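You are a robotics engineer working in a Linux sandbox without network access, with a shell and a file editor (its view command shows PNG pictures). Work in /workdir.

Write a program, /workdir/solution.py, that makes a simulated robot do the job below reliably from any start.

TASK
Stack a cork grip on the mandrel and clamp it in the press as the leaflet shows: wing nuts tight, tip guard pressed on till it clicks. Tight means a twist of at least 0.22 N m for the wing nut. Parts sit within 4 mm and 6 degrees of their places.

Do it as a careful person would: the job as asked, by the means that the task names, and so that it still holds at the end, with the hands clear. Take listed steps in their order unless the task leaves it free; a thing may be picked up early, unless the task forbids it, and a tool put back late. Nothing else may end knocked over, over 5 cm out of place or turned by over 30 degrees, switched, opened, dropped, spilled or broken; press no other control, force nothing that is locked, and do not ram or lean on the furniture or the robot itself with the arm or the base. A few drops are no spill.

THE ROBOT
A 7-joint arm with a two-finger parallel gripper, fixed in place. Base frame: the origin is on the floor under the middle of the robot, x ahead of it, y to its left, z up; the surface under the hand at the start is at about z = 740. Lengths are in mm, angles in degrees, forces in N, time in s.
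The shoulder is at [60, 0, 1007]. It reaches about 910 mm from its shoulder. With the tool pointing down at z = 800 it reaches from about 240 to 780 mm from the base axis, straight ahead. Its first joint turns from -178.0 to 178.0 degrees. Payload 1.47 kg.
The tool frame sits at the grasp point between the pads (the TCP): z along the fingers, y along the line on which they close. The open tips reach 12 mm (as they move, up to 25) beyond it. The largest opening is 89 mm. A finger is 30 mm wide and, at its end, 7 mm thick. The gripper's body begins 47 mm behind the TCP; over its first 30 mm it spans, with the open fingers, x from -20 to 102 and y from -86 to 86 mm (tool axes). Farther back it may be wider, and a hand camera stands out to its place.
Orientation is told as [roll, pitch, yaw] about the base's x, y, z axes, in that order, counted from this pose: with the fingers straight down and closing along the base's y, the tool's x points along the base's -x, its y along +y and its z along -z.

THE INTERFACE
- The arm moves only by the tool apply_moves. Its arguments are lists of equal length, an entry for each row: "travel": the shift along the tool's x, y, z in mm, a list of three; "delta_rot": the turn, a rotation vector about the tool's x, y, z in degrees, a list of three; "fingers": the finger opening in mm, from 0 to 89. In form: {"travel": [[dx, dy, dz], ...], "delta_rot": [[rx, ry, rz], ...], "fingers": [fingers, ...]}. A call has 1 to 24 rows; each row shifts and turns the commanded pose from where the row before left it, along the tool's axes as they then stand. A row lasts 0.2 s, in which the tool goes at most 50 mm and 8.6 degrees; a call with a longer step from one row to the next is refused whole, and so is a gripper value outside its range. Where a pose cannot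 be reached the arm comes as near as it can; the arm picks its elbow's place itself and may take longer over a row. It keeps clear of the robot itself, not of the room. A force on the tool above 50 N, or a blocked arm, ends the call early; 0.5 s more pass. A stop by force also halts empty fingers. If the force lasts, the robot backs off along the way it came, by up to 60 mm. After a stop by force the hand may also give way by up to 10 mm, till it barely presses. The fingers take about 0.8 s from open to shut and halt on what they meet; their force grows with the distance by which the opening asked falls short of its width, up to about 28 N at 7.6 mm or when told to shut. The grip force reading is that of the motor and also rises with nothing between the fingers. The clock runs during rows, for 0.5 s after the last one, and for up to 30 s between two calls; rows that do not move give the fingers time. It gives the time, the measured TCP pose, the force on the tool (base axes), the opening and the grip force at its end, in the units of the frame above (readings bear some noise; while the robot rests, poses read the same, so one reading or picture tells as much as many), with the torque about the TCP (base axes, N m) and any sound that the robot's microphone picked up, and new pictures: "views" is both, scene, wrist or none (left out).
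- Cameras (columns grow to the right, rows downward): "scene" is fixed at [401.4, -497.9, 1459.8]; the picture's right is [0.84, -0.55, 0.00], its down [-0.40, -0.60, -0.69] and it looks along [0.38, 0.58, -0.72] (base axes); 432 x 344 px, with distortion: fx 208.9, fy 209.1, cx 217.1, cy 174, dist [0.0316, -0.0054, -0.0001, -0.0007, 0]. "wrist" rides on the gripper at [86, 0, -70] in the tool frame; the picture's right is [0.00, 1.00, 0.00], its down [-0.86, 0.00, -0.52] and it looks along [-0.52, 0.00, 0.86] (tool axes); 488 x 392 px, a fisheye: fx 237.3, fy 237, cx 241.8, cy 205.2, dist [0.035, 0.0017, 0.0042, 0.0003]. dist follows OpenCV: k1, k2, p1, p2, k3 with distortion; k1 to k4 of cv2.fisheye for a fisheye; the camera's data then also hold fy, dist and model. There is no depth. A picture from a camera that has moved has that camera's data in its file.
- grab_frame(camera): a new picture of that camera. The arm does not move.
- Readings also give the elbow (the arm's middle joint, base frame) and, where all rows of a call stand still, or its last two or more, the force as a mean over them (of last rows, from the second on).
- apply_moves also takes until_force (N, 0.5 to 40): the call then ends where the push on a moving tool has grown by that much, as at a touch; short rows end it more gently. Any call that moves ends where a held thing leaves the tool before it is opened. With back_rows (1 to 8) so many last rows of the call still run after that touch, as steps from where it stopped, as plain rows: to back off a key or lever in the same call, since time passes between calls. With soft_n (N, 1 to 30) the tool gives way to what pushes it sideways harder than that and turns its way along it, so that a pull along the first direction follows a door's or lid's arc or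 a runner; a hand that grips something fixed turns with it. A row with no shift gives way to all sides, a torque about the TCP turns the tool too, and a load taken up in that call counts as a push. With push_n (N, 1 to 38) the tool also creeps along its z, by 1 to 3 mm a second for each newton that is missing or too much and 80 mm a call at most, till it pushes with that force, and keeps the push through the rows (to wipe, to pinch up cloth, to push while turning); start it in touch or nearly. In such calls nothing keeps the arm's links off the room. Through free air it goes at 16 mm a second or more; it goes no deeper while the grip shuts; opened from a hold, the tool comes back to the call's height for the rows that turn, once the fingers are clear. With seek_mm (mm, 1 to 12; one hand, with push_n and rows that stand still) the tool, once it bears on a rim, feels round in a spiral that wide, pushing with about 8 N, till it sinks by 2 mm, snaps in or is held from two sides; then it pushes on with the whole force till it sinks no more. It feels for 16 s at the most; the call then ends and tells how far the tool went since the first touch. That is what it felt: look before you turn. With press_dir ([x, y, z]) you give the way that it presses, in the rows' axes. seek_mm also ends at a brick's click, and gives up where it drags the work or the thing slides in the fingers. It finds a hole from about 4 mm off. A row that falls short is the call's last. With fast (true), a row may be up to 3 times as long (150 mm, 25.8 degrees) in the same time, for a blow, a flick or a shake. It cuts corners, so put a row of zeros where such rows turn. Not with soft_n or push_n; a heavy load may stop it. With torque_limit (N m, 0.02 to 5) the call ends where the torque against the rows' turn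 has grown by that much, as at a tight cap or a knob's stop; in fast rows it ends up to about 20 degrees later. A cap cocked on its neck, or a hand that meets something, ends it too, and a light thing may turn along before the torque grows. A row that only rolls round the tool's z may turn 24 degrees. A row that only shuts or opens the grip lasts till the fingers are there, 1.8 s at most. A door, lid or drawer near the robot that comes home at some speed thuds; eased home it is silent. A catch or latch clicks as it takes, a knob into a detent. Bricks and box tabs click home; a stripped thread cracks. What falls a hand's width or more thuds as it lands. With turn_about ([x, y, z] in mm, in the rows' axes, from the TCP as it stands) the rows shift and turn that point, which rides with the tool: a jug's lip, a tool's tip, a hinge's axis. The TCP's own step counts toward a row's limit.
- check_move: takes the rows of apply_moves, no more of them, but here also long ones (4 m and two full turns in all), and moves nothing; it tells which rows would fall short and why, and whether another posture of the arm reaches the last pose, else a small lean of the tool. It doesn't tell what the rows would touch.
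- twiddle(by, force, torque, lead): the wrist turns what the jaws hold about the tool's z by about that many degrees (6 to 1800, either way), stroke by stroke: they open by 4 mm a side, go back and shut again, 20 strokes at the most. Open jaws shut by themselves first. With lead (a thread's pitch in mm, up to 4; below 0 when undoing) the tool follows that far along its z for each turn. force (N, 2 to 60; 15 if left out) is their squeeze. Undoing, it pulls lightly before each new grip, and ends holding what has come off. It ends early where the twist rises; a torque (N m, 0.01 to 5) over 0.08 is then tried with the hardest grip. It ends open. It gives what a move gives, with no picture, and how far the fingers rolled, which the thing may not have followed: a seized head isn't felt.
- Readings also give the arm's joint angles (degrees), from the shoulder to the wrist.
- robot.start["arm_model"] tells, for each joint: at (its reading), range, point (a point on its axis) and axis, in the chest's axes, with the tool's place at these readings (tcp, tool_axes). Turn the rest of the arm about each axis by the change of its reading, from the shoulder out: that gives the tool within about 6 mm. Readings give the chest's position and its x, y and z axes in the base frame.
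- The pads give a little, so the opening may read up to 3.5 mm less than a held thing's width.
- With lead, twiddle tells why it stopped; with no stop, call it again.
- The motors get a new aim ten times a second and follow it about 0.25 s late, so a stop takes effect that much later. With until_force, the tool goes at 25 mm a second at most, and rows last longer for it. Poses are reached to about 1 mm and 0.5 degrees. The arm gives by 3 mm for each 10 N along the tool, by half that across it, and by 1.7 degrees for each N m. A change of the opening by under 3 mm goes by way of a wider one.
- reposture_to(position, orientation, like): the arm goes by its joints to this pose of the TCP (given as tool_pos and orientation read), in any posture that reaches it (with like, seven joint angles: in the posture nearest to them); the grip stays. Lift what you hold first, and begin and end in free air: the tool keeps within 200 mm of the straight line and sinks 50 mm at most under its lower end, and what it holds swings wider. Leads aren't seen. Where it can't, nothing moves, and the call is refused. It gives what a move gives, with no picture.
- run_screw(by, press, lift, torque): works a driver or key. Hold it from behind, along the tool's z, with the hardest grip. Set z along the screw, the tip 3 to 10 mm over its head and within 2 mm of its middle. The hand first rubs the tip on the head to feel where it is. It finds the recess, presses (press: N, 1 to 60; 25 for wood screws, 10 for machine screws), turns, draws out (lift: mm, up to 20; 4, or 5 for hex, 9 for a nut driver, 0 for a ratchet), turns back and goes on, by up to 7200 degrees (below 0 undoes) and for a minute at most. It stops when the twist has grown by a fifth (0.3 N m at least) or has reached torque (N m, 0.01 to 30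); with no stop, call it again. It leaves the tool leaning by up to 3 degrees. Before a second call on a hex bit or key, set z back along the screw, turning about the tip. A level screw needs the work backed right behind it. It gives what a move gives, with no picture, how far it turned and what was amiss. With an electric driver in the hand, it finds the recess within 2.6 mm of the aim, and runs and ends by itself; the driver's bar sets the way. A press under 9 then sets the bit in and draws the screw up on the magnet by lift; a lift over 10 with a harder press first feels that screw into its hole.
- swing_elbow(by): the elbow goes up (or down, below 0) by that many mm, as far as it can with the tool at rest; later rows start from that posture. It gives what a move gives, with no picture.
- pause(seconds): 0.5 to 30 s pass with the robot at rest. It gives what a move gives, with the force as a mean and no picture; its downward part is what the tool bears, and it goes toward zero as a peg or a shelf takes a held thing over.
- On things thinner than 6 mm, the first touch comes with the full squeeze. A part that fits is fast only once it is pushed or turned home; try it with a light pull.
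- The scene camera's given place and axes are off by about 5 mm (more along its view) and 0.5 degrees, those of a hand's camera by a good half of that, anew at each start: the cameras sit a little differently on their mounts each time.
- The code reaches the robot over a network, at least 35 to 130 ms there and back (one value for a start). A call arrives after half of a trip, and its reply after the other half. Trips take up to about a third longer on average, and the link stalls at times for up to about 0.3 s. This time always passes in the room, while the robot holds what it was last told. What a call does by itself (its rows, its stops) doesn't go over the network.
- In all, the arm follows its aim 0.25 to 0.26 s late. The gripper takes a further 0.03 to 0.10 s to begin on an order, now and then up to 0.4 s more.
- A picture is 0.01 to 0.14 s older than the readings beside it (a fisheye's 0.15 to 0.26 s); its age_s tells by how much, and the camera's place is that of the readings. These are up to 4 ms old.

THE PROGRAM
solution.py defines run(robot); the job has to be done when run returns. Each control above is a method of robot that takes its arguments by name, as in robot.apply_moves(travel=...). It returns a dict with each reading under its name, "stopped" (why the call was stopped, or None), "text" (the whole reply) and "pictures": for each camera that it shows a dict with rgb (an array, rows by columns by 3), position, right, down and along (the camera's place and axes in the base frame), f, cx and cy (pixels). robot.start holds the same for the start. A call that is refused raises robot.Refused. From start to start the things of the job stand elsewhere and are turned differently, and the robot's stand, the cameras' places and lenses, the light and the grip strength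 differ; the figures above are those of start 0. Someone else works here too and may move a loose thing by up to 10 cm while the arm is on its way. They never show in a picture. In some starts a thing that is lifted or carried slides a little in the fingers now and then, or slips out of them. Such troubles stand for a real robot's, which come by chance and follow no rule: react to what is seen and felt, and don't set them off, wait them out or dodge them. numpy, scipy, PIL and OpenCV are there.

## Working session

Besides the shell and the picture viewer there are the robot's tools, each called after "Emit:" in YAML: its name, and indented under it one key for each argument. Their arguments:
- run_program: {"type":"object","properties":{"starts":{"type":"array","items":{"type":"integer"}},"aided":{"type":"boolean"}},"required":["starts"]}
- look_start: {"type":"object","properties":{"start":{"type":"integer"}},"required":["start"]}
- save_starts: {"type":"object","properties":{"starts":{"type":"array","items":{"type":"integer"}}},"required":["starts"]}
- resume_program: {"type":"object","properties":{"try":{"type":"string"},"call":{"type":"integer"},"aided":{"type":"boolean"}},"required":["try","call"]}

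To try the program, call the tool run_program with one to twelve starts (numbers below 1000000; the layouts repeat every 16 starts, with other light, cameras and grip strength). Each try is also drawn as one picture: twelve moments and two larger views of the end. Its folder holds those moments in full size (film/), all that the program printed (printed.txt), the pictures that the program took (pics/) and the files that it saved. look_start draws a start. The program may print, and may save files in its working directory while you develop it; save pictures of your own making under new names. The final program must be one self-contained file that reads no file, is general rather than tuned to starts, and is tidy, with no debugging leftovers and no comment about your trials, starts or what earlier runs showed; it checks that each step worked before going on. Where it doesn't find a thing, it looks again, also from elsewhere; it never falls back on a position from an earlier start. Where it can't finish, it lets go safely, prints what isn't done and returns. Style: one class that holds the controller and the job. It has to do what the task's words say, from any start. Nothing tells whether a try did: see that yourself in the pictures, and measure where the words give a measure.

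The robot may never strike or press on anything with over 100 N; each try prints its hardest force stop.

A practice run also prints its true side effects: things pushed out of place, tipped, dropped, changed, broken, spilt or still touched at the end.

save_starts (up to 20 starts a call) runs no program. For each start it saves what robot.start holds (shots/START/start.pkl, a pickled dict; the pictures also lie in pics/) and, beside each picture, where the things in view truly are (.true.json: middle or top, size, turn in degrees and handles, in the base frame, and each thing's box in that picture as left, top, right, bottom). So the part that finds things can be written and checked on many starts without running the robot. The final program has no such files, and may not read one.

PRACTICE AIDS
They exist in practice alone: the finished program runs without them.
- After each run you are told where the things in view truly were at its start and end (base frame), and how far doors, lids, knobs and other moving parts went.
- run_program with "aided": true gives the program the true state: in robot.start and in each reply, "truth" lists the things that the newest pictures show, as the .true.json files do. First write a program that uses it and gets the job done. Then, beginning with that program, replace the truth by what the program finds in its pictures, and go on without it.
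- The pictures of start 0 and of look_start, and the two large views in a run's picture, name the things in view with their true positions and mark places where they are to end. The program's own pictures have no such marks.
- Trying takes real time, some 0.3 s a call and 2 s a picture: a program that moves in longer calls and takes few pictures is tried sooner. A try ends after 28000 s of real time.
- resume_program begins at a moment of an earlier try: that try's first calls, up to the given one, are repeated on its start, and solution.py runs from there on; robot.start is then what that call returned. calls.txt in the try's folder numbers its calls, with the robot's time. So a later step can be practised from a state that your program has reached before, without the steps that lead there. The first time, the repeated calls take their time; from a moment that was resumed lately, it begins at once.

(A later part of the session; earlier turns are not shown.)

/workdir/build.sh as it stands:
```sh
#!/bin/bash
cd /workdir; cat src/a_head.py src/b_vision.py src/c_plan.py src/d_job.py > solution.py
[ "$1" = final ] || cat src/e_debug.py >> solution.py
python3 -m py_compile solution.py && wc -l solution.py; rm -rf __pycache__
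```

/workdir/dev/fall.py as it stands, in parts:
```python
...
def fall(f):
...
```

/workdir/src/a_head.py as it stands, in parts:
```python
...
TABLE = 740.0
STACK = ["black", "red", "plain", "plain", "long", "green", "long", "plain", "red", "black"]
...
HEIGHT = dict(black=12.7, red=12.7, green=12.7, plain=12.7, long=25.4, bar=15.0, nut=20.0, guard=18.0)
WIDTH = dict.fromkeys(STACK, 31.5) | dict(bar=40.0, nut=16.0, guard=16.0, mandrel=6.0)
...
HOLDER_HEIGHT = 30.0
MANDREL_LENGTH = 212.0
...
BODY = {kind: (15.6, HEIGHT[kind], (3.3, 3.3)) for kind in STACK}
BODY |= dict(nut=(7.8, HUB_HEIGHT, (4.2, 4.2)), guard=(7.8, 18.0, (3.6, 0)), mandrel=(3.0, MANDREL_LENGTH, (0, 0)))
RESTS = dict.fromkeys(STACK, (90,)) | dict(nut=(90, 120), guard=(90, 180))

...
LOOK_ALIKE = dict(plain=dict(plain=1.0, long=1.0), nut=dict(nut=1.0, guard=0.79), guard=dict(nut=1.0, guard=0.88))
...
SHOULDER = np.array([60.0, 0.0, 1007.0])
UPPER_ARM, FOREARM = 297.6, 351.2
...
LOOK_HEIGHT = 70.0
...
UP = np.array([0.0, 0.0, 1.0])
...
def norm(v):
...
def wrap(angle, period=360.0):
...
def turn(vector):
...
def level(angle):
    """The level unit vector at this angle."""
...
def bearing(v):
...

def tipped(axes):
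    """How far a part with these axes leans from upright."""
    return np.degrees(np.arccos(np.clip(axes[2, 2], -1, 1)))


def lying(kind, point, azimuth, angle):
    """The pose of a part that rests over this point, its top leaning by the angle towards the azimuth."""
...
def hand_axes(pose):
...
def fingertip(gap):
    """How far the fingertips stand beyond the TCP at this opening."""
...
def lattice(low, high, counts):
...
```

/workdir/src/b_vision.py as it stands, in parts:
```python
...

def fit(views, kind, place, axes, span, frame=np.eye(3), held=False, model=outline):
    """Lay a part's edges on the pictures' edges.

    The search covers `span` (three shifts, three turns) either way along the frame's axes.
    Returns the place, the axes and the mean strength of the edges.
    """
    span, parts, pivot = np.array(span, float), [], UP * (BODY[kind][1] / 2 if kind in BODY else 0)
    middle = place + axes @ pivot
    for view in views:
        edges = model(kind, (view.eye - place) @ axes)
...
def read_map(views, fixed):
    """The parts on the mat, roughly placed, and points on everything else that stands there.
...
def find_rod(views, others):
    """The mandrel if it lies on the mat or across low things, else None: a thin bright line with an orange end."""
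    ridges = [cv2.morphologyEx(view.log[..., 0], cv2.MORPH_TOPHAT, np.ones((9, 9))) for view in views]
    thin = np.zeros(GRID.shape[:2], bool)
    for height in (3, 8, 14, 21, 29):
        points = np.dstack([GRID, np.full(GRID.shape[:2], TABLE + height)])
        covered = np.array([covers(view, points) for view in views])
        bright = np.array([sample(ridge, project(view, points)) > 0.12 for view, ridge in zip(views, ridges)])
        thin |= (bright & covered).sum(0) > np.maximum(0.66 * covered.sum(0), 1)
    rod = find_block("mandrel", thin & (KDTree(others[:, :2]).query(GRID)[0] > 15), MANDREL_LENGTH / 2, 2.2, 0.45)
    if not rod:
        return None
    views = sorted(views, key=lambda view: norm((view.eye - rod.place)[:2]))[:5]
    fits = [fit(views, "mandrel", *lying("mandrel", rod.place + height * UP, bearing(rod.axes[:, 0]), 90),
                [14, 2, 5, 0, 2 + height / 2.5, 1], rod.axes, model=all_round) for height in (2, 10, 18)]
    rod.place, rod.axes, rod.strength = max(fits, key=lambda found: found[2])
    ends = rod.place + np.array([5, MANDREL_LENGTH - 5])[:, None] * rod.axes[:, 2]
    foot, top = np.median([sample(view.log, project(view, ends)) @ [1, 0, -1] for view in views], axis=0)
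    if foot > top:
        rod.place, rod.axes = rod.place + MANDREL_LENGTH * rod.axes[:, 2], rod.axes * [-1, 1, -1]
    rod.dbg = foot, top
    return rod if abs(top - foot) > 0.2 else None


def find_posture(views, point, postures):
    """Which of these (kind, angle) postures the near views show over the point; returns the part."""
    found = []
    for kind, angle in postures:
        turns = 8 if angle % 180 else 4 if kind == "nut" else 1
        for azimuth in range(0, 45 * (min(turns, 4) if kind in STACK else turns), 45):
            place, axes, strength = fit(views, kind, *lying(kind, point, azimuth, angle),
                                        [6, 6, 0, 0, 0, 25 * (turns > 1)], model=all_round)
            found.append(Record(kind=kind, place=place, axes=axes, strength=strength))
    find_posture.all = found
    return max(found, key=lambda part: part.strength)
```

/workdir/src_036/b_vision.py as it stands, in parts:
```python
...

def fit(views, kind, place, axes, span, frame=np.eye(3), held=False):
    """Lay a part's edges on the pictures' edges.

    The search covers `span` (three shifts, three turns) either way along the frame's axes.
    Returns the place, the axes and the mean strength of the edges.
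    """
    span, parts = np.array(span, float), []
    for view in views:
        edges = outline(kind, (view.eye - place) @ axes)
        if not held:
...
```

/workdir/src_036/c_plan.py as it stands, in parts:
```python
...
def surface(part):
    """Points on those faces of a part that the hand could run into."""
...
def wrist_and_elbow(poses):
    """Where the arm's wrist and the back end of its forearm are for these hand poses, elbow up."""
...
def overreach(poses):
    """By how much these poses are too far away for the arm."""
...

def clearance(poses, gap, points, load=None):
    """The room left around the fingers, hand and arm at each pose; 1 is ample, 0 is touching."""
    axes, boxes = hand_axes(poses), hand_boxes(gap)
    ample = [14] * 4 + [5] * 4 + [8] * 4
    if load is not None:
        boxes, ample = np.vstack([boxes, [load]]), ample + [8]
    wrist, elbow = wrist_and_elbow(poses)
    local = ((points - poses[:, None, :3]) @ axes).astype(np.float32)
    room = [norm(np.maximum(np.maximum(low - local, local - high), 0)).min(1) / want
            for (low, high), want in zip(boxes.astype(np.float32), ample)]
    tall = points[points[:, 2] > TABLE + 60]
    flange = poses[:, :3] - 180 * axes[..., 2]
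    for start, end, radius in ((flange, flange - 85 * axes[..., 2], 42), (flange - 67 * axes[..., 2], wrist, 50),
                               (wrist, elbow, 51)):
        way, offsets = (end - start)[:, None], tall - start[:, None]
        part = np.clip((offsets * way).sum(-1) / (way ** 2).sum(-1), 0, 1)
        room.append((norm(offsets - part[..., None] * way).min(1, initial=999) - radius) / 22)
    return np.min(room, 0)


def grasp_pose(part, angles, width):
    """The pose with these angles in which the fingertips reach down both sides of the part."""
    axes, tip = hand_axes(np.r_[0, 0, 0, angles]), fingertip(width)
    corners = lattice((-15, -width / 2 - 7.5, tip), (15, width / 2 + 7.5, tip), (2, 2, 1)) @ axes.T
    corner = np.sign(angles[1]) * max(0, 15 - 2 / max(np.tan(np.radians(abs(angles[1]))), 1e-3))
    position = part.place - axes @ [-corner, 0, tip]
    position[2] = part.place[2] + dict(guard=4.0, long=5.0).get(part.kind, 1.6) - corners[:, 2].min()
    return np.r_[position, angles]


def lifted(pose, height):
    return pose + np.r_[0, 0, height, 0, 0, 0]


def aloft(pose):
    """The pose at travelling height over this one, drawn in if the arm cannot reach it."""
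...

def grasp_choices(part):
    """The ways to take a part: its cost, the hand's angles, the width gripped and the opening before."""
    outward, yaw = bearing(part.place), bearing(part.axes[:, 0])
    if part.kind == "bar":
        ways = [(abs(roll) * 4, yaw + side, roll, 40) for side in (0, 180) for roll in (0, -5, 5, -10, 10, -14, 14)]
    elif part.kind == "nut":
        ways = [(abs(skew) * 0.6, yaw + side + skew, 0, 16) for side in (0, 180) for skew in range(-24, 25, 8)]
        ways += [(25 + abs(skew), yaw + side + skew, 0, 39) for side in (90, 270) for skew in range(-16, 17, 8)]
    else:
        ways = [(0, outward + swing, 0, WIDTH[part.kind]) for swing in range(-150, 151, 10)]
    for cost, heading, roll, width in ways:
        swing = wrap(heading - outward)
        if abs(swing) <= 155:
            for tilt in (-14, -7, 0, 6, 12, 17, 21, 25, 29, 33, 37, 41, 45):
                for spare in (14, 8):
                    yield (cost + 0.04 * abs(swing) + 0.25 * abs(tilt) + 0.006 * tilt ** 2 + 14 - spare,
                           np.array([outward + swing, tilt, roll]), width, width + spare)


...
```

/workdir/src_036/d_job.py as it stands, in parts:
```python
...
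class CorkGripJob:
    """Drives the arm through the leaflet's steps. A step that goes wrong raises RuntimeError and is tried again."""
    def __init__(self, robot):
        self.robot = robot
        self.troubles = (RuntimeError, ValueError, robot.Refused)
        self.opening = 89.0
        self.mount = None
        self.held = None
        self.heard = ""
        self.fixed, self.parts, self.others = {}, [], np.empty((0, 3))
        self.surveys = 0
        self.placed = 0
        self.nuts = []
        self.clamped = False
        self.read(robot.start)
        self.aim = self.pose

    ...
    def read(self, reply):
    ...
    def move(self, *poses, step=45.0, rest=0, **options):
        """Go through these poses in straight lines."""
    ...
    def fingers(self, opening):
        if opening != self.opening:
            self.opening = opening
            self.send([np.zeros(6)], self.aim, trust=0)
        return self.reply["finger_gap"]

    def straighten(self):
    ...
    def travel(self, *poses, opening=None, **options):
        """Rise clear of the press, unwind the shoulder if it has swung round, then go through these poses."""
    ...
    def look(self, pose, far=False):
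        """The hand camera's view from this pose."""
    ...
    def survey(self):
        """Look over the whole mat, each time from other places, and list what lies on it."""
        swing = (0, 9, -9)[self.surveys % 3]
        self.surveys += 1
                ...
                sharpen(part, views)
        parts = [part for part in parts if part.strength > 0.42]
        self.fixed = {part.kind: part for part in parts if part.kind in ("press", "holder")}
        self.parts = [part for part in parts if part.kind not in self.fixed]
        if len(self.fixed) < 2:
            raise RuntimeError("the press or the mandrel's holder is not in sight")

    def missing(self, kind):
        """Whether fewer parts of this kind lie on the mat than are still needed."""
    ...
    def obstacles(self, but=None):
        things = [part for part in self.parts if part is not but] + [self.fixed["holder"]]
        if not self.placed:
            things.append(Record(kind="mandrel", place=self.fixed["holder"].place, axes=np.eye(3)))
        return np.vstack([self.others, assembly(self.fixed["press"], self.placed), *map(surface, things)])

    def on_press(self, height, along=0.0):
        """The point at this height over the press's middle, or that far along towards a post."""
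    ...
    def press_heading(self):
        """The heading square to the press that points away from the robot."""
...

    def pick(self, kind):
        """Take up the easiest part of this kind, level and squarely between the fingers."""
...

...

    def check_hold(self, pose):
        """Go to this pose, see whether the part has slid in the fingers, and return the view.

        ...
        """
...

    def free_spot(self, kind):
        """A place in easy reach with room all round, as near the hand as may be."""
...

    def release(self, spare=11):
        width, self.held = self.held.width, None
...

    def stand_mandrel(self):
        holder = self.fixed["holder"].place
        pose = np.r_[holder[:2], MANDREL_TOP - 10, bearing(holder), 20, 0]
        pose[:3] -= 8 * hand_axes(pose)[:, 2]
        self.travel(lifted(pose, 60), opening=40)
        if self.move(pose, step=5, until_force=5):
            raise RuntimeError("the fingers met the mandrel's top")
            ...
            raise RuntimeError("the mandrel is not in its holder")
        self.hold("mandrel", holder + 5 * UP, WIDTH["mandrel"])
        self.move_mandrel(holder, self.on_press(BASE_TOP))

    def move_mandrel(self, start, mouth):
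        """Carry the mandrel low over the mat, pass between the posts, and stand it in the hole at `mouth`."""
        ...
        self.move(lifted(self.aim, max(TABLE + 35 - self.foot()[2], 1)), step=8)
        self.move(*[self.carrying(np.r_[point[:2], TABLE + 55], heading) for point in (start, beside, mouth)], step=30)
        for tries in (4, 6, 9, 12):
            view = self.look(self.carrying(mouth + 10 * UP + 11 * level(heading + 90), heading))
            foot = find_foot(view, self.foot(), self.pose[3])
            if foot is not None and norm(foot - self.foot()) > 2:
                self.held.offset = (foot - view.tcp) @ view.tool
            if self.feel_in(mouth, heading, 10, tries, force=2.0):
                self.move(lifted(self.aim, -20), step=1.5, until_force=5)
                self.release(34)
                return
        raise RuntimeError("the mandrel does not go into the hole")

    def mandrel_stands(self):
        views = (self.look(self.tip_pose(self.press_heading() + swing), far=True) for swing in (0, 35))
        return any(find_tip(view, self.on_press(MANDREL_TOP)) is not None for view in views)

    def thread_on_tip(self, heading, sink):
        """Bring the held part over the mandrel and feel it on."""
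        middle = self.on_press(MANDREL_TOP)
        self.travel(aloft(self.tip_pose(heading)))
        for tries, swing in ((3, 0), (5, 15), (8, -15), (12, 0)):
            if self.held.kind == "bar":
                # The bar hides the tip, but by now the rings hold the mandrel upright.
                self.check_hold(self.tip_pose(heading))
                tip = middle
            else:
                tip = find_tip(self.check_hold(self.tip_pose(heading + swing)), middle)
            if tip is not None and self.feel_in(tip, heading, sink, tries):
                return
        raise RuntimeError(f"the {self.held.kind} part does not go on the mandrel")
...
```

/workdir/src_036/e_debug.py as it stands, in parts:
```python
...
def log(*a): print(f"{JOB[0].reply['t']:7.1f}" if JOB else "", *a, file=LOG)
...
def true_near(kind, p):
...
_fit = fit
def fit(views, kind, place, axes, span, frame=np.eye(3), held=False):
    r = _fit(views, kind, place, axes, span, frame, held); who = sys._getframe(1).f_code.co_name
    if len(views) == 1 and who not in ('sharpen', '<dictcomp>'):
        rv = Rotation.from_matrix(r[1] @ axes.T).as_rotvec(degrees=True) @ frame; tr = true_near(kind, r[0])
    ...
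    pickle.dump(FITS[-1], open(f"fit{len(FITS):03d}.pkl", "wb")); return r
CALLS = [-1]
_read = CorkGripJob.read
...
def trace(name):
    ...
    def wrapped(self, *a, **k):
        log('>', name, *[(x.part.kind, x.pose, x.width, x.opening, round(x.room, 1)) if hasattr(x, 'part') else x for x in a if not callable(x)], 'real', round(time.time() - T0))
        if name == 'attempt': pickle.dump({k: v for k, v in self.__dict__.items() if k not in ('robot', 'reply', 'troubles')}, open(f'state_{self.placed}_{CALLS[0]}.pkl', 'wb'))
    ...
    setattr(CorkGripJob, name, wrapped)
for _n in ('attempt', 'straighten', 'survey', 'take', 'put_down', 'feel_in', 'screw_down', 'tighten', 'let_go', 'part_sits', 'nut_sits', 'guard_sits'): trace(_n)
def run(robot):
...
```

```bash
cd /workdir && python3 - <<'P'
b=open('src/b_vision.py').read()
b=b.replace('''    rod.dbg = foot, top
''','''    hover = min(rod.place[2], rod.place[2] + MANDREL_LENGTH * rod.axes[2, 2]) - TABLE - 3
    rod.place[2] -= hover if hover < 4 else 0
''')
b=b.replace('''        turns = 8 if angle % 180 else 4 if kind == "nut" else 1
        for azimuth in range(0, 45 * (min(turns, 4) if kind in STACK else turns), 45):
            place, axes, strength = fit(views, kind, *lying(kind, point, azimuth, angle),
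                                        [6, 6, 0, 0, 0, 25 * (turns > 1)], model=all_round)
            found.append(Record(kind=kind, place=place, axes=axes, strength=strength))
    find_posture.all = found
''','''        sweep = (180 if kind in STACK else 360) if angle % 180 else 180 if kind == "nut" else 1
        for azimuth in range(0, sweep, 45):
            place, axes, strength = fit(views, kind, *lying(kind, point, azimuth, angle),
                                        [7, 7, 0, 0, 0, 25 * (sweep > 1)], model=all_round)
            found.append(Record(kind=kind, place=place, axes=axes, strength=strength))
''')
open('src/b_vision.py','w').write(b)
a=open('src/a_head.py').read()
a=a.replace('''def tipped(axes):
    """How far a part with these axes leans from upright."""
    return np.degrees(np.arccos(np.clip(axes[2, 2], -1, 1)))
''','''def tipped(part):
    """How far a part leans from upright."""
    return round(np.degrees(np.arccos(np.clip(part.axes[2, 2], -1, 1))), 1)


def middle_of(part):
    return part.place + BODY[part.kind][1] / 2 * part.axes[:, 2]
''')
open('src/a_head.py','w').write(a)

c=open('src/c_plan.py').read()
i,j=c.index('def grasp_pose'),c.index('def lifted')
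c=c[:i]+'''def grasp_pose(part, angles, width, along):
    """The pose with these angles in which the fingertips reach down both sides of the part, that far along its axis."""
    point = part.place + along * part.axes[:, 2]
    if tipped(part):
        floor, depth = dict(mandrel=(-0.3, 4.5), nut=(0.8, 9), guard=(1.6, 7)).get(part.kind, (3, 12))
        point[2] = max(TABLE + floor, point[2] - depth)
    else:
        point[2] = part.place[2] + dict(guard=4.0, long=5.0).get(part.kind, 1.6)
    axes, tip = hand_axes(np.r_[0, 0, 0, angles]), fingertip(width)
    corners = lattice((-15, -width / 2 - 7.5, tip), (15, width / 2 + 7.5, tip), (2, 2, 1)) @ axes.T
    corner = np.sign(angles[1]) * max(0, 15 - 2 / max(np.tan(np.radians(abs(angles[1]))), 1e-3))
    return np.r_[(point - axes @ [-corner, 0, tip])[:2], point[2] - corners[:, 2].min(), angles]


'''+c[j:]
i=c.index('def grasp_choices')
c=c[:i]+'''def ways_to_grip(part):
    """Each way to close on a part: its cost, the hand's heading and roll, the width gripped, how far along the part's
    axis, and the changes of tilt that would then stand the part up."""
    yaw, azimuth, angle = bearing(part.axes[:, 0]), bearing(part.axes[:, 2]), tipped(part)
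    all_ways = bearing(part.place) + np.arange(-150, 151, 10)
    if part.kind == "bar":
        return [(abs(roll) * 4, yaw + side, roll, 40, 0, [0])
                for side in (0, 180) for roll in (0, -5, 5, -10, 10, -14, 14)]
    if part.kind == "mandrel":
        return [(0.2 * abs(along - 110), azimuth + side, 0, 6, along, [-angle] if side and 100 < along < 140 else [])
                for side in (0, 180) for along in (25, 45, 65, 85, 105, 120, 135, 160, 185)]
    if part.kind == "nut" and angle:
        return [(0, azimuth, 0, 39, 14, [angle]), (0, azimuth + 180, 0, 39, 14, [-angle])]
    if part.kind == "nut":
        return ([(abs(skew) * 0.6, yaw + side + skew, 0, 16, 0, [0]) for side in (0, 180) for skew in range(-24, 25, 8)]
                + [(25 + abs(skew), yaw + side + skew, 0, 39, 0, [0]) for side in (90, 270) for skew in range(-16, 17, 8)])
    width, length = WIDTH[part.kind], HEIGHT[part.kind]
    if angle != 90:
        return [(0, heading, 0, width, length / 2, [-90, 90] if angle else [0]) for heading in all_ways]
    return ([(0, azimuth + side, 0, width, length / 2, [90 - side] if part.kind == "guard" else [-90, 90])
             for side in (0, 180)] + [(0, azimuth + side, 0, length, length / 2, []) for side in (90, 270)])


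def setting_down(kind, tilt, changes):
    """For a fallen part gripped at this tilt: a cost, and the tilt that stands it up (None if it can only be moved)."""
    low, high, slack = dict(mandrel=(-62, 0, 0), guard=(-35, 55, 20)).get(kind, (-35, 55, 36))
    options = [(100, None)]
    for change in changes:
        rest = np.clip(tilt + change, low, high)
        if abs(tilt + change - rest) <= slack:
            options.append((abs(tilt + change - rest) + 30 * (rest > 0), rest))
    return min(options, key=lambda option: option[0])


def grasp_choices(part):
    """The ways to take a part, each with its cost."""
    outward, tilts = bearing(part.place), [-14, -7, 0, 6, 12, 17, 21, 25, 29, 33, 37, 41, 45]
    for cost, heading, roll, width, along, changes in ways_to_grip(part):
        swing = wrap(heading - outward)
        if abs(swing) > 155:
            continue
        for tilt in [-33, -26, -20, *tilts, 50, 55] if tipped(part) else tilts:
            extra, rest = setting_down(part.kind, tilt, changes) if tipped(part) else (0, tilt)
            pose = grasp_pose(part, np.array([outward + swing, tilt, roll]), width, along)
            for spare in (14, 8):
                yield Record(part=part, pose=pose, width=width, along=along, opening=width + spare, rest=rest,
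                             cost=cost + extra + 0.04 * abs(swing) + 0.25 * abs(tilt) + 0.006 * tilt ** 2 + 14 - spare)


def plan_grasp(part, points):
    """The cheapest grasp of a part that the arm reaches and that keeps clear of the points, or None."""
    away = norm((points - part.place)[:, :2]) - (MANDREL_LENGTH if tipped(part) else 0)
    points = points[(away < 170) | (points[:, 2] > TABLE + 40) & (away < 520)]
    choices = sorted(grasp_choices(part), key=lambda grasp: grasp.cost)
    poses = np.array([grasp.pose for grasp in choices])
    reached = np.maximum(overreach(poses), overreach(lifted(poses, LOOK_HEIGHT))) <= 0
    best = None
    for grasp in np.array(choices)[reached & (wrist_at_ease(poses) | (not tipped(part)))]:
        if best and grasp.cost >= best.cost:
            break
        pose, opening = grasp.pose, grasp.opening
        room = clearance(pose[None], opening, points)[0]
        if room > 0.2 and (not best or grasp.cost + 100 * (1 - min(room, 1)) < best.cost):
            path = np.linspace(lifted(pose, LOOK_HEIGHT), aloft(pose), 6)
            load = [(-85, -20, 0), (85, 20, 30)] if part.kind == "bar" else None
            room = min(room, clearance(np.array([lifted(pose, 12), lifted(pose, 30)]), opening, points).min(),
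                       clearance(path, opening, points, load).min())
            grasp.cost += 100 * (1 - min(room, 1))
            if room > 0.2 and (not best or grasp.cost < best.cost):
                best = grasp
    return best
'''
c=c.replace('''def clearance(poses''','''def wrist_at_ease(poses):
    """Whether a steeply tilted hand leaves the wrist bent down or aside; bent up, it would hang low over the mat."""
    wrist, elbow = wrist_and_elbow(poses)
    along, aside = hand_axes(poses)[..., 2], level(bearing(wrist - SHOULDER) + 90)
    down = np.cross(aside, wrist - elbow) / FOREARM
    return (abs(poses[:, 4]) <= 25) | ((along * down).sum(-1) + 0.7 * abs((along * aside).sum(-1)) > 0.15)


def clearance(poses''')
open('src/c_plan.py','w').write(c)

d=open('src/d_job.py').read()
def rep(old,new):
    global d
    assert d.count(old)==1,(d.count(old),old); d=d.replace(old,new)
rep('''        self.surveys = 0
''','''        self.surveys = 0
        self.handled = False
''')
rep('''            self.opening = opening
        self.move(*poses, **options)
''','''            self.opening = opening
        way = np.linspace(self.aim, poses[0], 7)[1:-1]
        self.move(*(map(aloft, way) if overreach(way).max() > 0 else []), *poses, **options)
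''')
rep('''        parts = [part for part in parts if part.strength > 0.42]
        self.fixed = {part.kind: part for part in parts if part.kind in ("press", "holder")}
        self.parts = [part for part in parts if part.kind not in self.fixed]
        if len(self.fixed) < 2:
            raise RuntimeError("the press or the mandrel's holder is not in sight")
''','''        self.fixed = {part.kind: part for part in parts if part.kind in ("press", "holder") and part.strength > 0.42}
        if len(self.fixed) < 2:
            raise RuntimeError("the press or the mandrel's holder is not in sight")
        strays = [part for part in parts if self.handled and part.kind in BODY and not any(
            old.kind == part.kind and not tipped(old) and norm(old.place - part.place) < 4 for old in self.parts)]
        self.parts = [part for part in parts if part.kind not in self.fixed and part.strength > 0.42]
        if self.handled and not self.placed:
            self.parts += filter(None, [find_rod(views, self.others)])
        for part in strays:
            self.look_closely(part, views)

    def near_views(self, point):
        """Views of a point on the mat from all round it, as far as the hand gets there."""
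        points = self.obstacles()
        for side in (-135, -45, 45, 135):
            poses = np.array([np.r_[point + out * level(heading) + height * UP, heading, tilt, 0]
                              for height, out, tilt in ((60, 30, 0), (60, 30, 15), (60, 0, 25), (120, 40, 0), (120, 0, 25))
                              for heading in bearing(point) + side + np.array([0, -20, 20])])
            for pose in poses[overreach(poses) < -10]:
                if clearance(np.linspace(pose, aloft(pose), 8), 70, points).min() > 0.8:
                    self.travel(aloft(pose), opening=70)
                    yield self.look(pose)
                    break

    def look_closely(self, part, far_views=()):
        """See from nearby what a part that may have fallen is and which way up it lies, and list it so."""
        point = np.r_[middle_of(part)[:2], TABLE]
        views = list(self.near_views(point))
        views += sorted(far_views, key=lambda view: norm(view.eye - point))[:max(0, 3 - len(views))]
        self.forget(part)
        kinds = LOOK_ALIKE.get("plain" if part.kind == "long" else part.kind, [part.kind])
        postures = [(kind, angle) for kind in kinds for angle in (0, *RESTS[kind])]
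        if part.kind not in STACK:
            postures += [(kind, 90) for kind in dict.fromkeys(STACK) if self.missing(kind)]
        part = find_posture(views, point, postures)
        if part.strength > (0.5 if part.kind in STACK else 0.64):
            self.parts.append(part)

    def forget(self, part):
        self.parts = [other for other in self.parts if other is not part]
''')
rep('''        if not self.placed:
            things.append(''','''        if not self.placed and self.missing("mandrel"):
            things.append(''')
i,j=d.index('    def pick(self'),d.index('    def check_hold')
d=d[:i]+'''    def best_grasp(self, kind):
        grasps = [plan_grasp(part, self.obstacles(but=part)) for part in self.parts if part.kind == kind]
        if not any(grasps):
            raise RuntimeError(f"no {kind} part is {'within reach' if grasps else 'in sight'}")
        return min(filter(None, grasps), key=lambda grasp: grasp.cost)

    def pick(self, kind):
        """Take up the easiest part of this kind, upright and squarely; else it is first set down the right way."""
        for _ in range(5):
            grasp = self.best_grasp(kind)
            self.take(grasp)
            if not grasp.pose[5] and not self.held.fallen:
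                return
            self.put_down()
        raise RuntimeError(f"the {kind} cannot be gripped squarely")

    def take(self, grasp):
        part = grasp.part
        self.travel(aloft(grasp.pose), opening=grasp.opening)
        view = self.look(lifted(grasp.pose, LOOK_HEIGHT))
        seen, yaw = part.place, bearing(part.axes[:, 0])
        if tipped(part):
            found = fit([view], part.kind, part.place, part.axes, [5, 1, 0, 0, 0, 1], turn(yaw * UP), model=all_round)
        else:
            found = fit([view], part.kind, part.place, part.axes, [11, 11, 0, 0, 0, dict(nut=15, bar=3).get(part.kind, 0)])
        part.place, part.axes, strength = found
        if strength < (0.47 if tipped(part) else 0.55) or norm(part.place - seen) > 6:
            raise RuntimeError(f"the {part.kind} part is no longer where it was")
        pose = grasp_pose(part, grasp.pose[3:] + [wrap(bearing(part.axes[:, 0]) - yaw), 0, 0], grasp.width, grasp.along)
        self.move(lifted(pose, 28))
        if self.move(pose, step=5, until_force=6) and self.pose[2] > pose[2] + 2.5:
            raise RuntimeError(f"the fingers met something over the {part.kind} part")
        if norm((self.pose - pose)[:3]) > 1.2:
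            self.move(pose)
        gap = self.fingers(0)
        if not -3.5 < gap - grasp.width < 3:
            self.fingers(grasp.opening)
            raise RuntimeError(f"the fingers closed to {gap:.0f} mm at the {part.kind} part")
        self.forget(part)
        self.hold(part, grasp.width)
        if self.held.fallen and grasp.rest is not None:
            self.held.lean[0] += grasp.rest - grasp.pose[4]
        self.move(lifted(pose, LOOK_HEIGHT), aloft(pose))

    def hold(self, part, width):
        """Note how the part lies in the closed fingers; `lean` is the hand's tilt and roll for carrying it."""
        tool, level_hand = hand_axes(self.pose), abs(self.pose[5]) < 2
        offset = (part.place - self.pose[:3]) @ tool
        if level_hand and abs(offset[1]) < 4:
            offset[1] = 0
        yaw = wrap(bearing(part.axes[:, 0]) - self.pose[3], 180) if part.kind == "nut" else 0.0
        self.held = Record(kind=part.kind, width=width, offset=offset, axes=tool.T @ part.axes, yaw=yaw,
                           lean=self.pose[4:] * [1, not level_hand], fallen=tipped(part) > 0, height_known=False)
        self.handled = True

    def carrying(self, foot, heading):
        """The hand pose that holds the part with its foot here."""
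        pose = np.r_[foot, heading, self.held.lean]
        pose[:3] -= hand_axes(pose) @ self.held.offset
        return pose

    def foot(self):
        return self.pose[:3] + hand_axes(self.pose) @ self.held.offset

'''+d[j:]
i,j=d.index('    def free_spot'),d.index('    def release')
d=d[:i]+'''    def landing(self):
        """The pose that sets the held part on the mat with room all round, as near the hand as may be.

        A part that stays on its side is laid across the arm's reach, where the tilted hand can get at it.
        """
        held, points = self.held, self.obstacles()
        spots = lattice((330, -400, TABLE), (560, 400, TABLE), (12, 41, 1))
        poses = np.array([self.carrying(spot, bearing(spot) + swing) for spot in spots if 390 < norm(spot[:2]) < 600
                          for swing in ((0, -90, 90) if held.fallen else (0,))])
        tools = hand_axes(poses)
        shape = surface(Record(kind=held.kind, place=held.offset, axes=held.axes))[::3]
        body = poses[:, None, :2] + (shape @ tools.transpose(0, 2, 1))[..., :2]
        room = np.minimum(KDTree(points[:, :2]).query(body)[0], body[..., 0] - 230).min(1)
        across = abs((tools @ held.axes[:, 2] * level(bearing(poses))).sum(-1)) < 0.7
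        order = np.argsort(0.02 * norm((poses - self.pose)[:, :2]) - np.minimum(room, 60))
        for pose in poses[order][(across & (wrist_at_ease(poses) | (not held.fallen)))[order]]:
            path = np.linspace(pose, aloft(pose), 8)
            if overreach(path).max() <= 0 and clearance(path, held.width + 11, points).min() > 0.7:
                return pose
        raise RuntimeError("there is no free place on the mat")

    def put_down(self):
        """Set the held part on a free place of the mat, or the upright mandrel back in its holder."""
        held = self.held
        if held.kind == "mandrel" and not held.fallen:
            self.move_mandrel(self.on_press(TABLE), self.fixed["holder"].place + HOLDER_HEIGHT * UP)
            return
        if held.kind == "mandrel":
            held.lean[0] = wrap(bearing(held.axes[::2, 2] * [1, -1]) * -1, 180) * -1
        pose = self.landing()
        self.travel(aloft(pose), lifted(pose, 45 if held.fallen else 22))
        self.move(lifted(pose, -12), step=3, until_force=4)
        part = Record(kind=held.kind, place=self.foot(), axes=hand_axes(self.pose) @ held.axes)
        self.release()
        if held.kind == "mandrel":
            part.place, part.axes = lying("mandrel", np.r_[middle_of(part)[:2], TABLE], bearing(part.axes[:, 2]), 90)
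        elif not held.fallen:
            part.place[2], part.axes = TABLE, turn(bearing(part.axes[:, 0]) * UP)
        self.parts.append(part)
        if held.fallen and held.kind != "mandrel":
            self.look_closely(part)

'''+d[j:]
rep('''            held.lean[0] = wrap(bearing(held.axes[::2, 2] * [1, -1]) * -1, 180) * -1
''','''            held.lean[0] = wrap(bearing(held.axes[::2, 2]), 180)
''')
rep('''    def stand_mandrel(self):
        holder = self.fixed["holder"].place
''','''    def stand_mandrel(self):
        for _ in range(3):
            if any(part.kind == "mandrel" for part in self.parts):
                self.raise_mandrel()
        holder = self.fixed["holder"].place
''')
rep('''        self.hold("mandrel", holder + 5 * UP, WIDTH["mandrel"])
''','''        self.hold(Record(kind="mandrel", place=holder + 5 * UP, axes=np.eye(3)), WIDTH["mandrel"])
''')
rep('''beside, mouth)], step=30)
        for tries in''','''beside, mouth)], step=30)
        if not self.seat_mandrel(mouth, heading):
            raise RuntimeError("the mandrel does not go into the hole")

    def seat_mandrel(self, mouth, heading):
        """Feel the held mandrel into the hole at `mouth` and let go of it; False if the hole is not found."""
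        for tries in''')
rep('''                self.release(34)
                return
        raise RuntimeError("the mandrel does not go into the hole")
''','''                self.release(34)
                return True
        return False

    def raise_mandrel(self):
        """Take the fallen mandrel off the mat and stand it in its holder, or first lay it where that can be done."""
        grasp = self.best_grasp("mandrel")
        self.take(grasp)
        if grasp.rest is None:
            self.put_down()
            return
        holder, out = self.fixed["holder"].place, self.press_heading()
        heading = out + 130 * np.sign((holder - self.fixed["press"].place) @ level(out + 90))
        aside = holder - 230 * level(out)
        way = [self.carrying(point, heading) for point in (aside + 240 * UP, aside + 75 * UP, holder + 75 * UP)]
        self.travel(*way, step=30)
        if not self.seat_mandrel(holder + HOLDER_HEIGHT * UP, heading):
            self.move(*way[::-1], step=30)
            raise RuntimeError("the mandrel does not go into its holder")
        self.move(self.aim + np.r_[80 * level(heading), 0, 0, 0])
''')
open('src/d_job.py','w').write(d)

e=open('src/e_debug.py').read()
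e=e.replace("def fit(views, kind, place, axes, span, frame=np.eye(3), held=False):\n    r = _fit(views, kind, place, axes, span, frame, held);","def fit(views, kind, place, axes, span, frame=np.eye(3), held=False, model=outline):\n    r = _fit(views, kind, place, axes, span, frame, held, model);")
e=e.replace("not in ('sharpen', '<dictcomp>')","not in ('sharpen', '<dictcomp>', 'find_posture')")
e=e.replace("(x.part.kind, x.pose, x.width, x.opening, round(x.room, 1)) if hasattr(x, 'part') else x for x in a if not callable(x)]","(x.part.kind, tipped(x.part), x.pose, x.width, x.opening, x.along, x.rest, round(x.cost)) if hasattr(x, 'part') else (x.kind, x.place) if hasattr(x, 'kind') else x for x in a if not callable(x) and not isinstance(x, list)]")
e=e.replace("'put_down', 'feel_in'","'put_down', 'landing', 'look_closely', 'feel_in'")
e=e.replace("CALLS = [-1]","""_post = find_posture
def find_posture(views, point, postures):
    p = _post(views, point, postures); log('  posture', len(views), point, '->', p.kind, tipped(p), round(bearing(p.axes[:, 2])), middle_of(p), 's %.2f' % p.strength, 'true', true_near(p.kind, p.place)); return p
_rod = find_rod
def find_rod(views, others):
    p = _rod(views, others); log('  rod', p and (tipped(p), round(bearing(p.axes[:, 2])), middle_of(p), round(p.strength, 2))); return p
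CALLS = [-1]""")
open('src/e_debug.py','w').write(e)
P
./build.sh final; cat > dev/t2.py <<'P'
exec(open('/workdir/dev/fall.py').read()); exec(open('/workdir/src/d_job.py').read())
def job(D):
    j=CorkGripJob.__new__(CorkGripJob); j.fixed=D['fixed']; j.placed=0; j.held=None
    parts,j.others=read_map(D['V'],j.fixed); j.parts=[]
    for o in D['T']:
        if o['kind'] in BODY and o['tilt'] in(0,180): j.parts.append(Record(kind=o['kind'],place=np.r_[o['centre'][:2],TABLE],axes=turn(o['yaw']*UP)))
        if o['kind']=='bar': j.parts.append(Record(kind='bar',place=np.r_[o['centre'][:2],TABLE],axes=turn(o['yaw']*UP)))
    return j
def sim(j,part,log):
    j.parts.append(part)
    for r in range(4):
        t=time.time(); g=plan_grasp(part,j.obstacles(but=part))
        if not g: log.append('NONE'); j.forget(part); return False
        j.forget(part); j.pose=g.pose.copy(); j.hold(part,g.width)
        log.append(f"[sw{wrap(g.pose[3]-bearing(g.pose)):.0f} t{g.pose[4]:.0f} w{g.width:.0f} a{g.along:.0f} rest{g.rest} c{g.cost:.0f}")
        if part.kind=='mandrel' and g.rest is not None: return True
        if g.rest is not None: j.held.lean[0]=g.rest
        if part.kind=='mandrel': j.held.lean[0]=wrap(bearing(j.held.axes[::2,2]),180)
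        pose=j.landing(); j.pose=pose; q=Record(kind=part.kind,place=j.foot(),axes=hand_axes(pose)@j.held.axes)
        log.append(f"->{pose[:2].round()} sw{wrap(pose[3]-bearing(pose)):.0f} tip{tipped(q):.0f} {time.time()-t:.1f}s]")
        if g.rest is not None and tipped(part)<150: return True
        p,a=lying(part.kind,np.r_[middle_of(q)[:2],TABLE],bearing(q.axes[:,2]),90 if g.rest is not None or part.kind=='mandrel' else tipped(part)); part=Record(kind=part.kind,place=p,axes=a); j.parts.append(part)
    j.forget(part); return False
if __name__=='__main__':
  rng=np.random.default_rng(1); N={}
  for f in sorted(glob.glob('/workdir/runs/037_*/fall.pkl')):
    D=fall(f); j=job(D); r=find_rod(D['V'],j.others); log=[]; print(f[-16:-9],sim(j,r,log),*log)
    for kind,ang in (('long',90),('guard',90),('guard',180),('nut',120))*3:
        while True:
            p=np.r_[rng.uniform([400,-300],[780,300]),TABLE]
            if norm(j.obstacles()[:,:2]-p[:2]).min()>22: break
        pl,ax=lying(kind,p,rng.uniform(0,360),ang); log=[]; ok=sim(j,Record(kind=kind,place=pl,axes=ax),log); N.setdefault((kind,ang),[]).append((ok,len(log)//2))
        if not ok or 'start0' in f: print('   ',kind,ang,p[:2].round(),ok,*log)
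  print({k:(np.mean([a for a,b in v]),np.mean([b for a,b in v])) for k,v in N.items()})
P
python3 dev/t2.py
```

```text
1390 solution.py
_start0 True [sw58 t25 w6 a105 rest-60.3 c13
    long 90 [594. 270.] True [sw-63 t-14 w25 a13 restNone c107 ->[512. 271.] sw-1 tip90 0.2s] [sw-92 t55 w32 a13 rest-35 c36 ->[510. 287.] sw0 tip0 0.1s]
    guard 90 [561. 197.] True [sw-52 t37 w16 a9 rest-35 c38 ->[534. 268.] sw0 tip18 0.2s]
    guard 180 [ 609. -283.] True [sw-41 t55 w16 a9 rest-35 c34 ->[ 513. -309.] sw-89 tip90 0.2s] [sw-92 t55 w16 a9 rest-35 c36 ->[ 515. -290.] sw0 tip0 0.1s]
    nut 120 [ 700. -118.] True [sw-7 t0 w39 a14 restNone c100 ->[ 524. -290.] sw-91 tip120 0.1s] [sw-92 t50 w39 a14 rest-35.0 c66 ->[ 509. -307.] sw0 tip35 0.1s]
    long 90 [451. -58.] True [sw82 t55 w32 a13 rest-35 c35 ->[393.  14.] sw88 tip180 0.1s]
    guard 90 [507.  -9.] True [sw84 t6 w18 a9 restNone c105 ->[411.  -9.] sw1 tip90 0.1s] [sw93 t55 w16 a9 rest-35 c36 ->[414. -20.] sw-87 tip0 0.1s]
    guard 180 [461. 282.] True [sw-41 t55 w16 a9 rest-35 c34 ->[450. 289.] sw89 tip90 0.1s] [sw92 t37 w16 a9 rest-35 c39 ->[470. 269.] sw0 tip18 0.1s]
    nut 120 [444.  74.] True [sw92 t50 w39 a14 rest-35.0 c66 ->[437.  66.] sw-88 tip35 0.1s]
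    long 90 [415.  17.] True [sw-17 t25 w32 a13 rest-35 c41 ->[392.  28.] sw89 tip30 0.1s]
    guard 90 [424.  85.] True [sw116 t41 w16 a9 rest-35 c39 ->[418.  82.] sw-88 tip14 0.1s]
    guard 180 [ 625. -144.] True [sw41 t55 w16 a9 rest-35 c34 ->[ 513. -309.] sw-89 tip90 0.2s] [sw-92 t55 w16 a9 rest-35 c36 ->[ 515. -290.] sw0 tip0 0.1s]
    nut 120 [ 686. -211.] True [sw-47 t0 w39 a14 restNone c102 ->[ 524. -290.] sw89 tip120 0.1s] [sw-92 t50 w39 a14 rest-35.0 c66 ->[ 509. -307.] sw0 tip35 0.1s]
start10 True [sw67 t29 w6 a120 rest-61.2 c24
_start2 True [sw34 t29 w6 a105 rest-61.400000000000006 c14
    guard 180 [708. -95.] False [sw41 t50 w16 a9 rest-35 c34 ->[ 557. -190.] sw-89 tip95 0.2s] [sw-1 t0 w18 a9 restNone c100 ->[ 563. -171.] sw-1 tip90 0.1s] [sw-1 t0 w18 a9 restNone c100 ->[ 563. -171.] sw-1 tip90 0.1s] [sw-1 t0 w18 a9 restNone c100 ->[ 563. -171.] sw-1 tip90 0.1s]
    nut 120 [ 492. -146.] False [sw42 t0 w39 a14 restNone c102 ->[ 501. -148.] sw89 tip120 0.1s] [sw89 t0 w39 a14 restNone c104 ->[ 501. -148.] sw89 tip120 0.1s] [sw89 t0 w39 a14 restNone c104 ->[ 501. -148.] sw89 tip120 0.1s] [sw89 t0 w39 a14 restNone c104 ->[ 501. -148.] sw89 tip120 0.1s]
    nut 120 [539. -31.] False NONE
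_start3 True [sw92 t0 w6 a65 restNone c112 ->[523. 203.] sw-97 tip90 0.2s] [sw-101 t29 w6 a105 rest-61.0 c17
_start6 True [sw92 t29 w6 a105 rest-60.400000000000006 c17
    guard 180 [ 629. -127.] False [sw41 t55 w16 a9 rest-35 c34 ->[ 536. -170.] sw-89 tip90 0.2s] [sw-1 t0 w18 a9 restNone c100 ->[ 542. -151.] sw-1 tip90 0.1s] [sw-1 t0 w18 a9 restNone c100 ->[ 542. -151.] sw-1 tip90 0.1s] [sw-1 t0 w18 a9 restNone c100 ->[ 542. -151.] sw-1 tip90 0.1s]
    guard 180 [ 505. -220.] False [sw41 t55 w16 a9 rest-35 c34 ->[ 536. -170.] sw-89 tip90 0.3s] [sw-1 t0 w18 a9 restNone c100 ->[ 542. -151.] sw-1 tip90 0.1s] [sw-1 t0 w18 a9 restNone c100 ->[ 542. -151.] sw-1 tip90 0.1s] [sw-1 t0 w18 a9 restNone c100 ->[ 542. -151.] sw-1 tip90 0.1s]
    nut 120 [ 628. -144.] False [sw-73 t0 w39 a14 restNone c103 ->[ 564. -168.] sw-91 tip120 0.1s] [sw89 t0 w39 a14 restNone c104 ->[ 564. -168.] sw89 tip120 0.1s] [sw89 t0 w39 a14 restNone c104 ->[ 564. -168.] sw89 tip120 0.1s] [sw89 t0 w39 a14 restNone c104 ->[ 564. -168.] sw89 tip120 0.1s]
{('long', 90): (np.float64(1.0), np.float64(1.0666666666666667)), ('guard', 90): (np.float64(1.0), np.float64(1.4666666666666666)), ('guard', 180): (np.float64(0.8), np.float64(2.4)), ('nut', 120): (np.float64(0.8), np.float64(1.6666666666666667))}
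```

```bash
cd /workdir && python3 - <<'P'
d=open('src/d_job.py').read()
i,j=d.index('    def landing'),d.index('    def release')
d=d[:i]+'''    def settled(self, pose):
        """The held part as it will rest on the mat once it is let go at this pose."""
        held, tool = self.held, hand_axes(pose)
        part = Record(kind=held.kind, place=pose[:3] + tool @ held.offset, axes=tool @ held.axes)
        if held.fallen and 45 < tipped(part) < 135:
            angle = min(RESTS[part.kind], key=lambda rest: abs(rest - tipped(part)))
            part.place, part.axes = lying(part.kind, on_mat(middle_of(part)), bearing(part.axes[:, 2]), angle)
        else:
            part.place = on_mat(middle_of(part) if held.fallen else part.place)
            part.axes = turn(bearing(part.axes[:, 0]) * UP)
        return part

    def landing(self):
        """The pose that sets the held part on the mat with room all round, as near the hand as may be.

        A part that stays on its side is laid across the arm's reach, where the tilted hand can stand it up.
        """
        held, points = self.held, self.obstacles()
        spots = lattice((330, -400, TABLE), (560, 400, TABLE), (12, 41, 1))
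        poses = np.array([self.carrying(spot, bearing(spot) + swing) for spot in spots if 390 < norm(spot[:2]) < 600
                          for swing in ((0, -90, 90) if held.fallen else (0,))])
        tools = hand_axes(poses)
        shape = surface(Record(kind=held.kind, place=held.offset, axes=held.axes))[::3]
        body = poses[:, None, :2] + (shape @ tools.transpose(0, 2, 1))[..., :2]
        room = np.minimum(KDTree(points[:, :2]).query(body)[0], body[..., 0] - 230).min(1)
        across = abs((tools @ held.axes[:, 2] * level(bearing(poses))).sum(-1)) < 0.7
        order = np.argsort(0.02 * norm((poses - self.pose)[:, :2]) - np.minimum(room, 60))
        for pose in poses[order][(across & (wrist_at_ease(poses) | (not held.fallen)))[order]]:
            path, part = np.linspace(pose, aloft(pose), 8), self.settled(pose)
            if overreach(path).max() <= 0 and clearance(path, held.width + 11, points).min() > 0.7:
                if not tipped(part) or (grasp := plan_grasp(part, points)) and grasp.cost < 90:
                    return pose
        raise RuntimeError("there is no free place on the mat")

    def put_down(self):
        """Set the held part on a free place of the mat, or the upright mandrel back in its holder."""
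        held = self.held
        if held.kind == "mandrel" and not held.fallen:
            self.move_mandrel(self.on_press(TABLE), self.fixed["holder"].place + HOLDER_HEIGHT * UP)
            return
        if held.kind == "mandrel":
            held.lean[0] = wrap(bearing(held.axes[::2, 2]), 180)
        pose = self.landing()
        self.travel(aloft(pose), lifted(pose, 45 if held.fallen else 22))
        self.move(lifted(pose, -12), step=3, until_force=4)
        self.parts.append(self.settled(self.pose))
        self.release()
        if held.fallen and held.kind != "mandrel":
            self.look_closely(self.parts[-1])

'''+d[j:]
d=d.replace("point = np.r_[middle_of(part)[:2], TABLE]","point = on_mat(middle_of(part))")
open('src/d_job.py','w').write(d)
a=open('src/a_head.py').read()
a=a.replace("guard=(90, 180))","guard=(90, 180), mandrel=(90,))").replace('''def middle_of(part):''','''def on_mat(point):
    return np.r_[point[:2], TABLE]


def middle_of(part):''')
open('src/a_head.py','w').write(a)
t=open('dev/t2.py').read()
t=t.replace("or 'start0' in f","").replace("('nut',120))*3","('nut',120),('mandrel',90))*6").replace("if norm(j.obstacles()[:,:2]-p[:2]).min()>22: break\n        pl,ax=lying(kind,p,rng.uniform(0,360),ang);","pl,ax=lying(kind,p,rng.uniform(0,360),ang)\n            if KDTree(j.obstacles()[:,:2]).query(surface(Record(kind=kind,place=pl,axes=ax))[:,:2])[0].min()>3: break\n       ")
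t=t.replace("if part.kind=='mandrel' and g.rest is not None: return True","if part.kind=='mandrel' and g.rest is not None: log.append(''); return True")
open('dev/t2.py','w').write(t)
P
./build.sh final; python3 dev/t2.py
```

```text
1402 solution.py
_start0 True [sw58 t25 w6 a105 rest-60.3 c13 
    guard 90 [ 760. -113.] False NONE
    nut 120 [ 572. -220.] False NONE
    nut 120 [674. 201.] False NONE
start10 True [sw67 t29 w6 a120 rest-61.2 c24 
    nut 120 [ 413. -188.] False NONE
_start2 True [sw34 t29 w6 a105 rest-61.400000000000006 c14 
_start3 True [sw92 t0 w6 a65 restNone c112 ->[523. 203.] sw-97 tip90 0.3s] [sw-101 t29 w6 a105 rest-61.0 c17 
_start6 True [sw92 t29 w6 a105 rest-60.400000000000006 c17 
    nut 120 [595. 175.] False NONE
{('long', 90): (np.float64(1.0), np.float64(1.1)), ('guard', 90): (np.float64(0.9666666666666667), np.float64(1.2)), ('guard', 180): (np.float64(1.0), np.float64(2.033333333333333)), ('nut', 120): (np.float64(0.8666666666666667), np.float64(1.3333333333333333)), ('mandrel', 90): (np.float64(1.0), np.float64(1.3))}
```

```bash
cd /workdir && ls && wc -l src/* solution.py && cat build.sh && cat exp/inject.py
```

```text
build.sh
data
dev
exp
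mkexp.sh
pics
runs
shots
solution.py
solution_ok_034.py
src
src_026
src_029
src_036
start0
   138 src/a_head.py
   409 src/b_vision.py
   187 src/c_plan.py
   668 src/d_job.py
    77 src/e_debug.py
  1402 solution.py
  2881 total
#!/bin/bash
cd /workdir; cat src/a_head.py src/b_vision.py src/c_plan.py src/d_job.py > solution.py
[ "$1" = final ] || cat src/e_debug.py >> solution.py
python3 -m py_compile solution.py && wc -l solution.py; rm -rf __pycache__

# ======== drop injection (development only)
DROP = []; RNG = [None]
_send2 = CorkGripJob.send
def send(self, rows, goal, **k):
    if RNG[0] is None: RNG[0] = np.random.default_rng(int(abs(self.robot.start['pictures']['scene']['position'][0] * 1000)))
    if self.held and self.held.kind in DROP and len(rows) >= 4 and norm((goal - self.aim)[:3]) > 110 and 'until_force' not in k and (norm((goal - self.aim)[:2]) > 60 or RNG[0].random() < 0.4):
        DROP.remove(self.held.kind); n = int(RNG[0].integers(1, max(2, min(len(rows), 20) - 2))); part = np.array(rows[:n + 3], float)
        self.read(self.robot.apply_moves(travel=part[:, :3].tolist(), delta_rot=part[:, 3:].tolist(), fingers=[0.] * n + [self.held.width + 20.] * (len(part) - n), views='none'))
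        log('INJECTED DROP', self.held.kind, n, len(rows), self.pose)
        self.aim = self.pose
        return _send2(self, [np.zeros(6)], self.pose)
    return _send2(self, rows, goal, **k)
CorkGripJob.send = send
```

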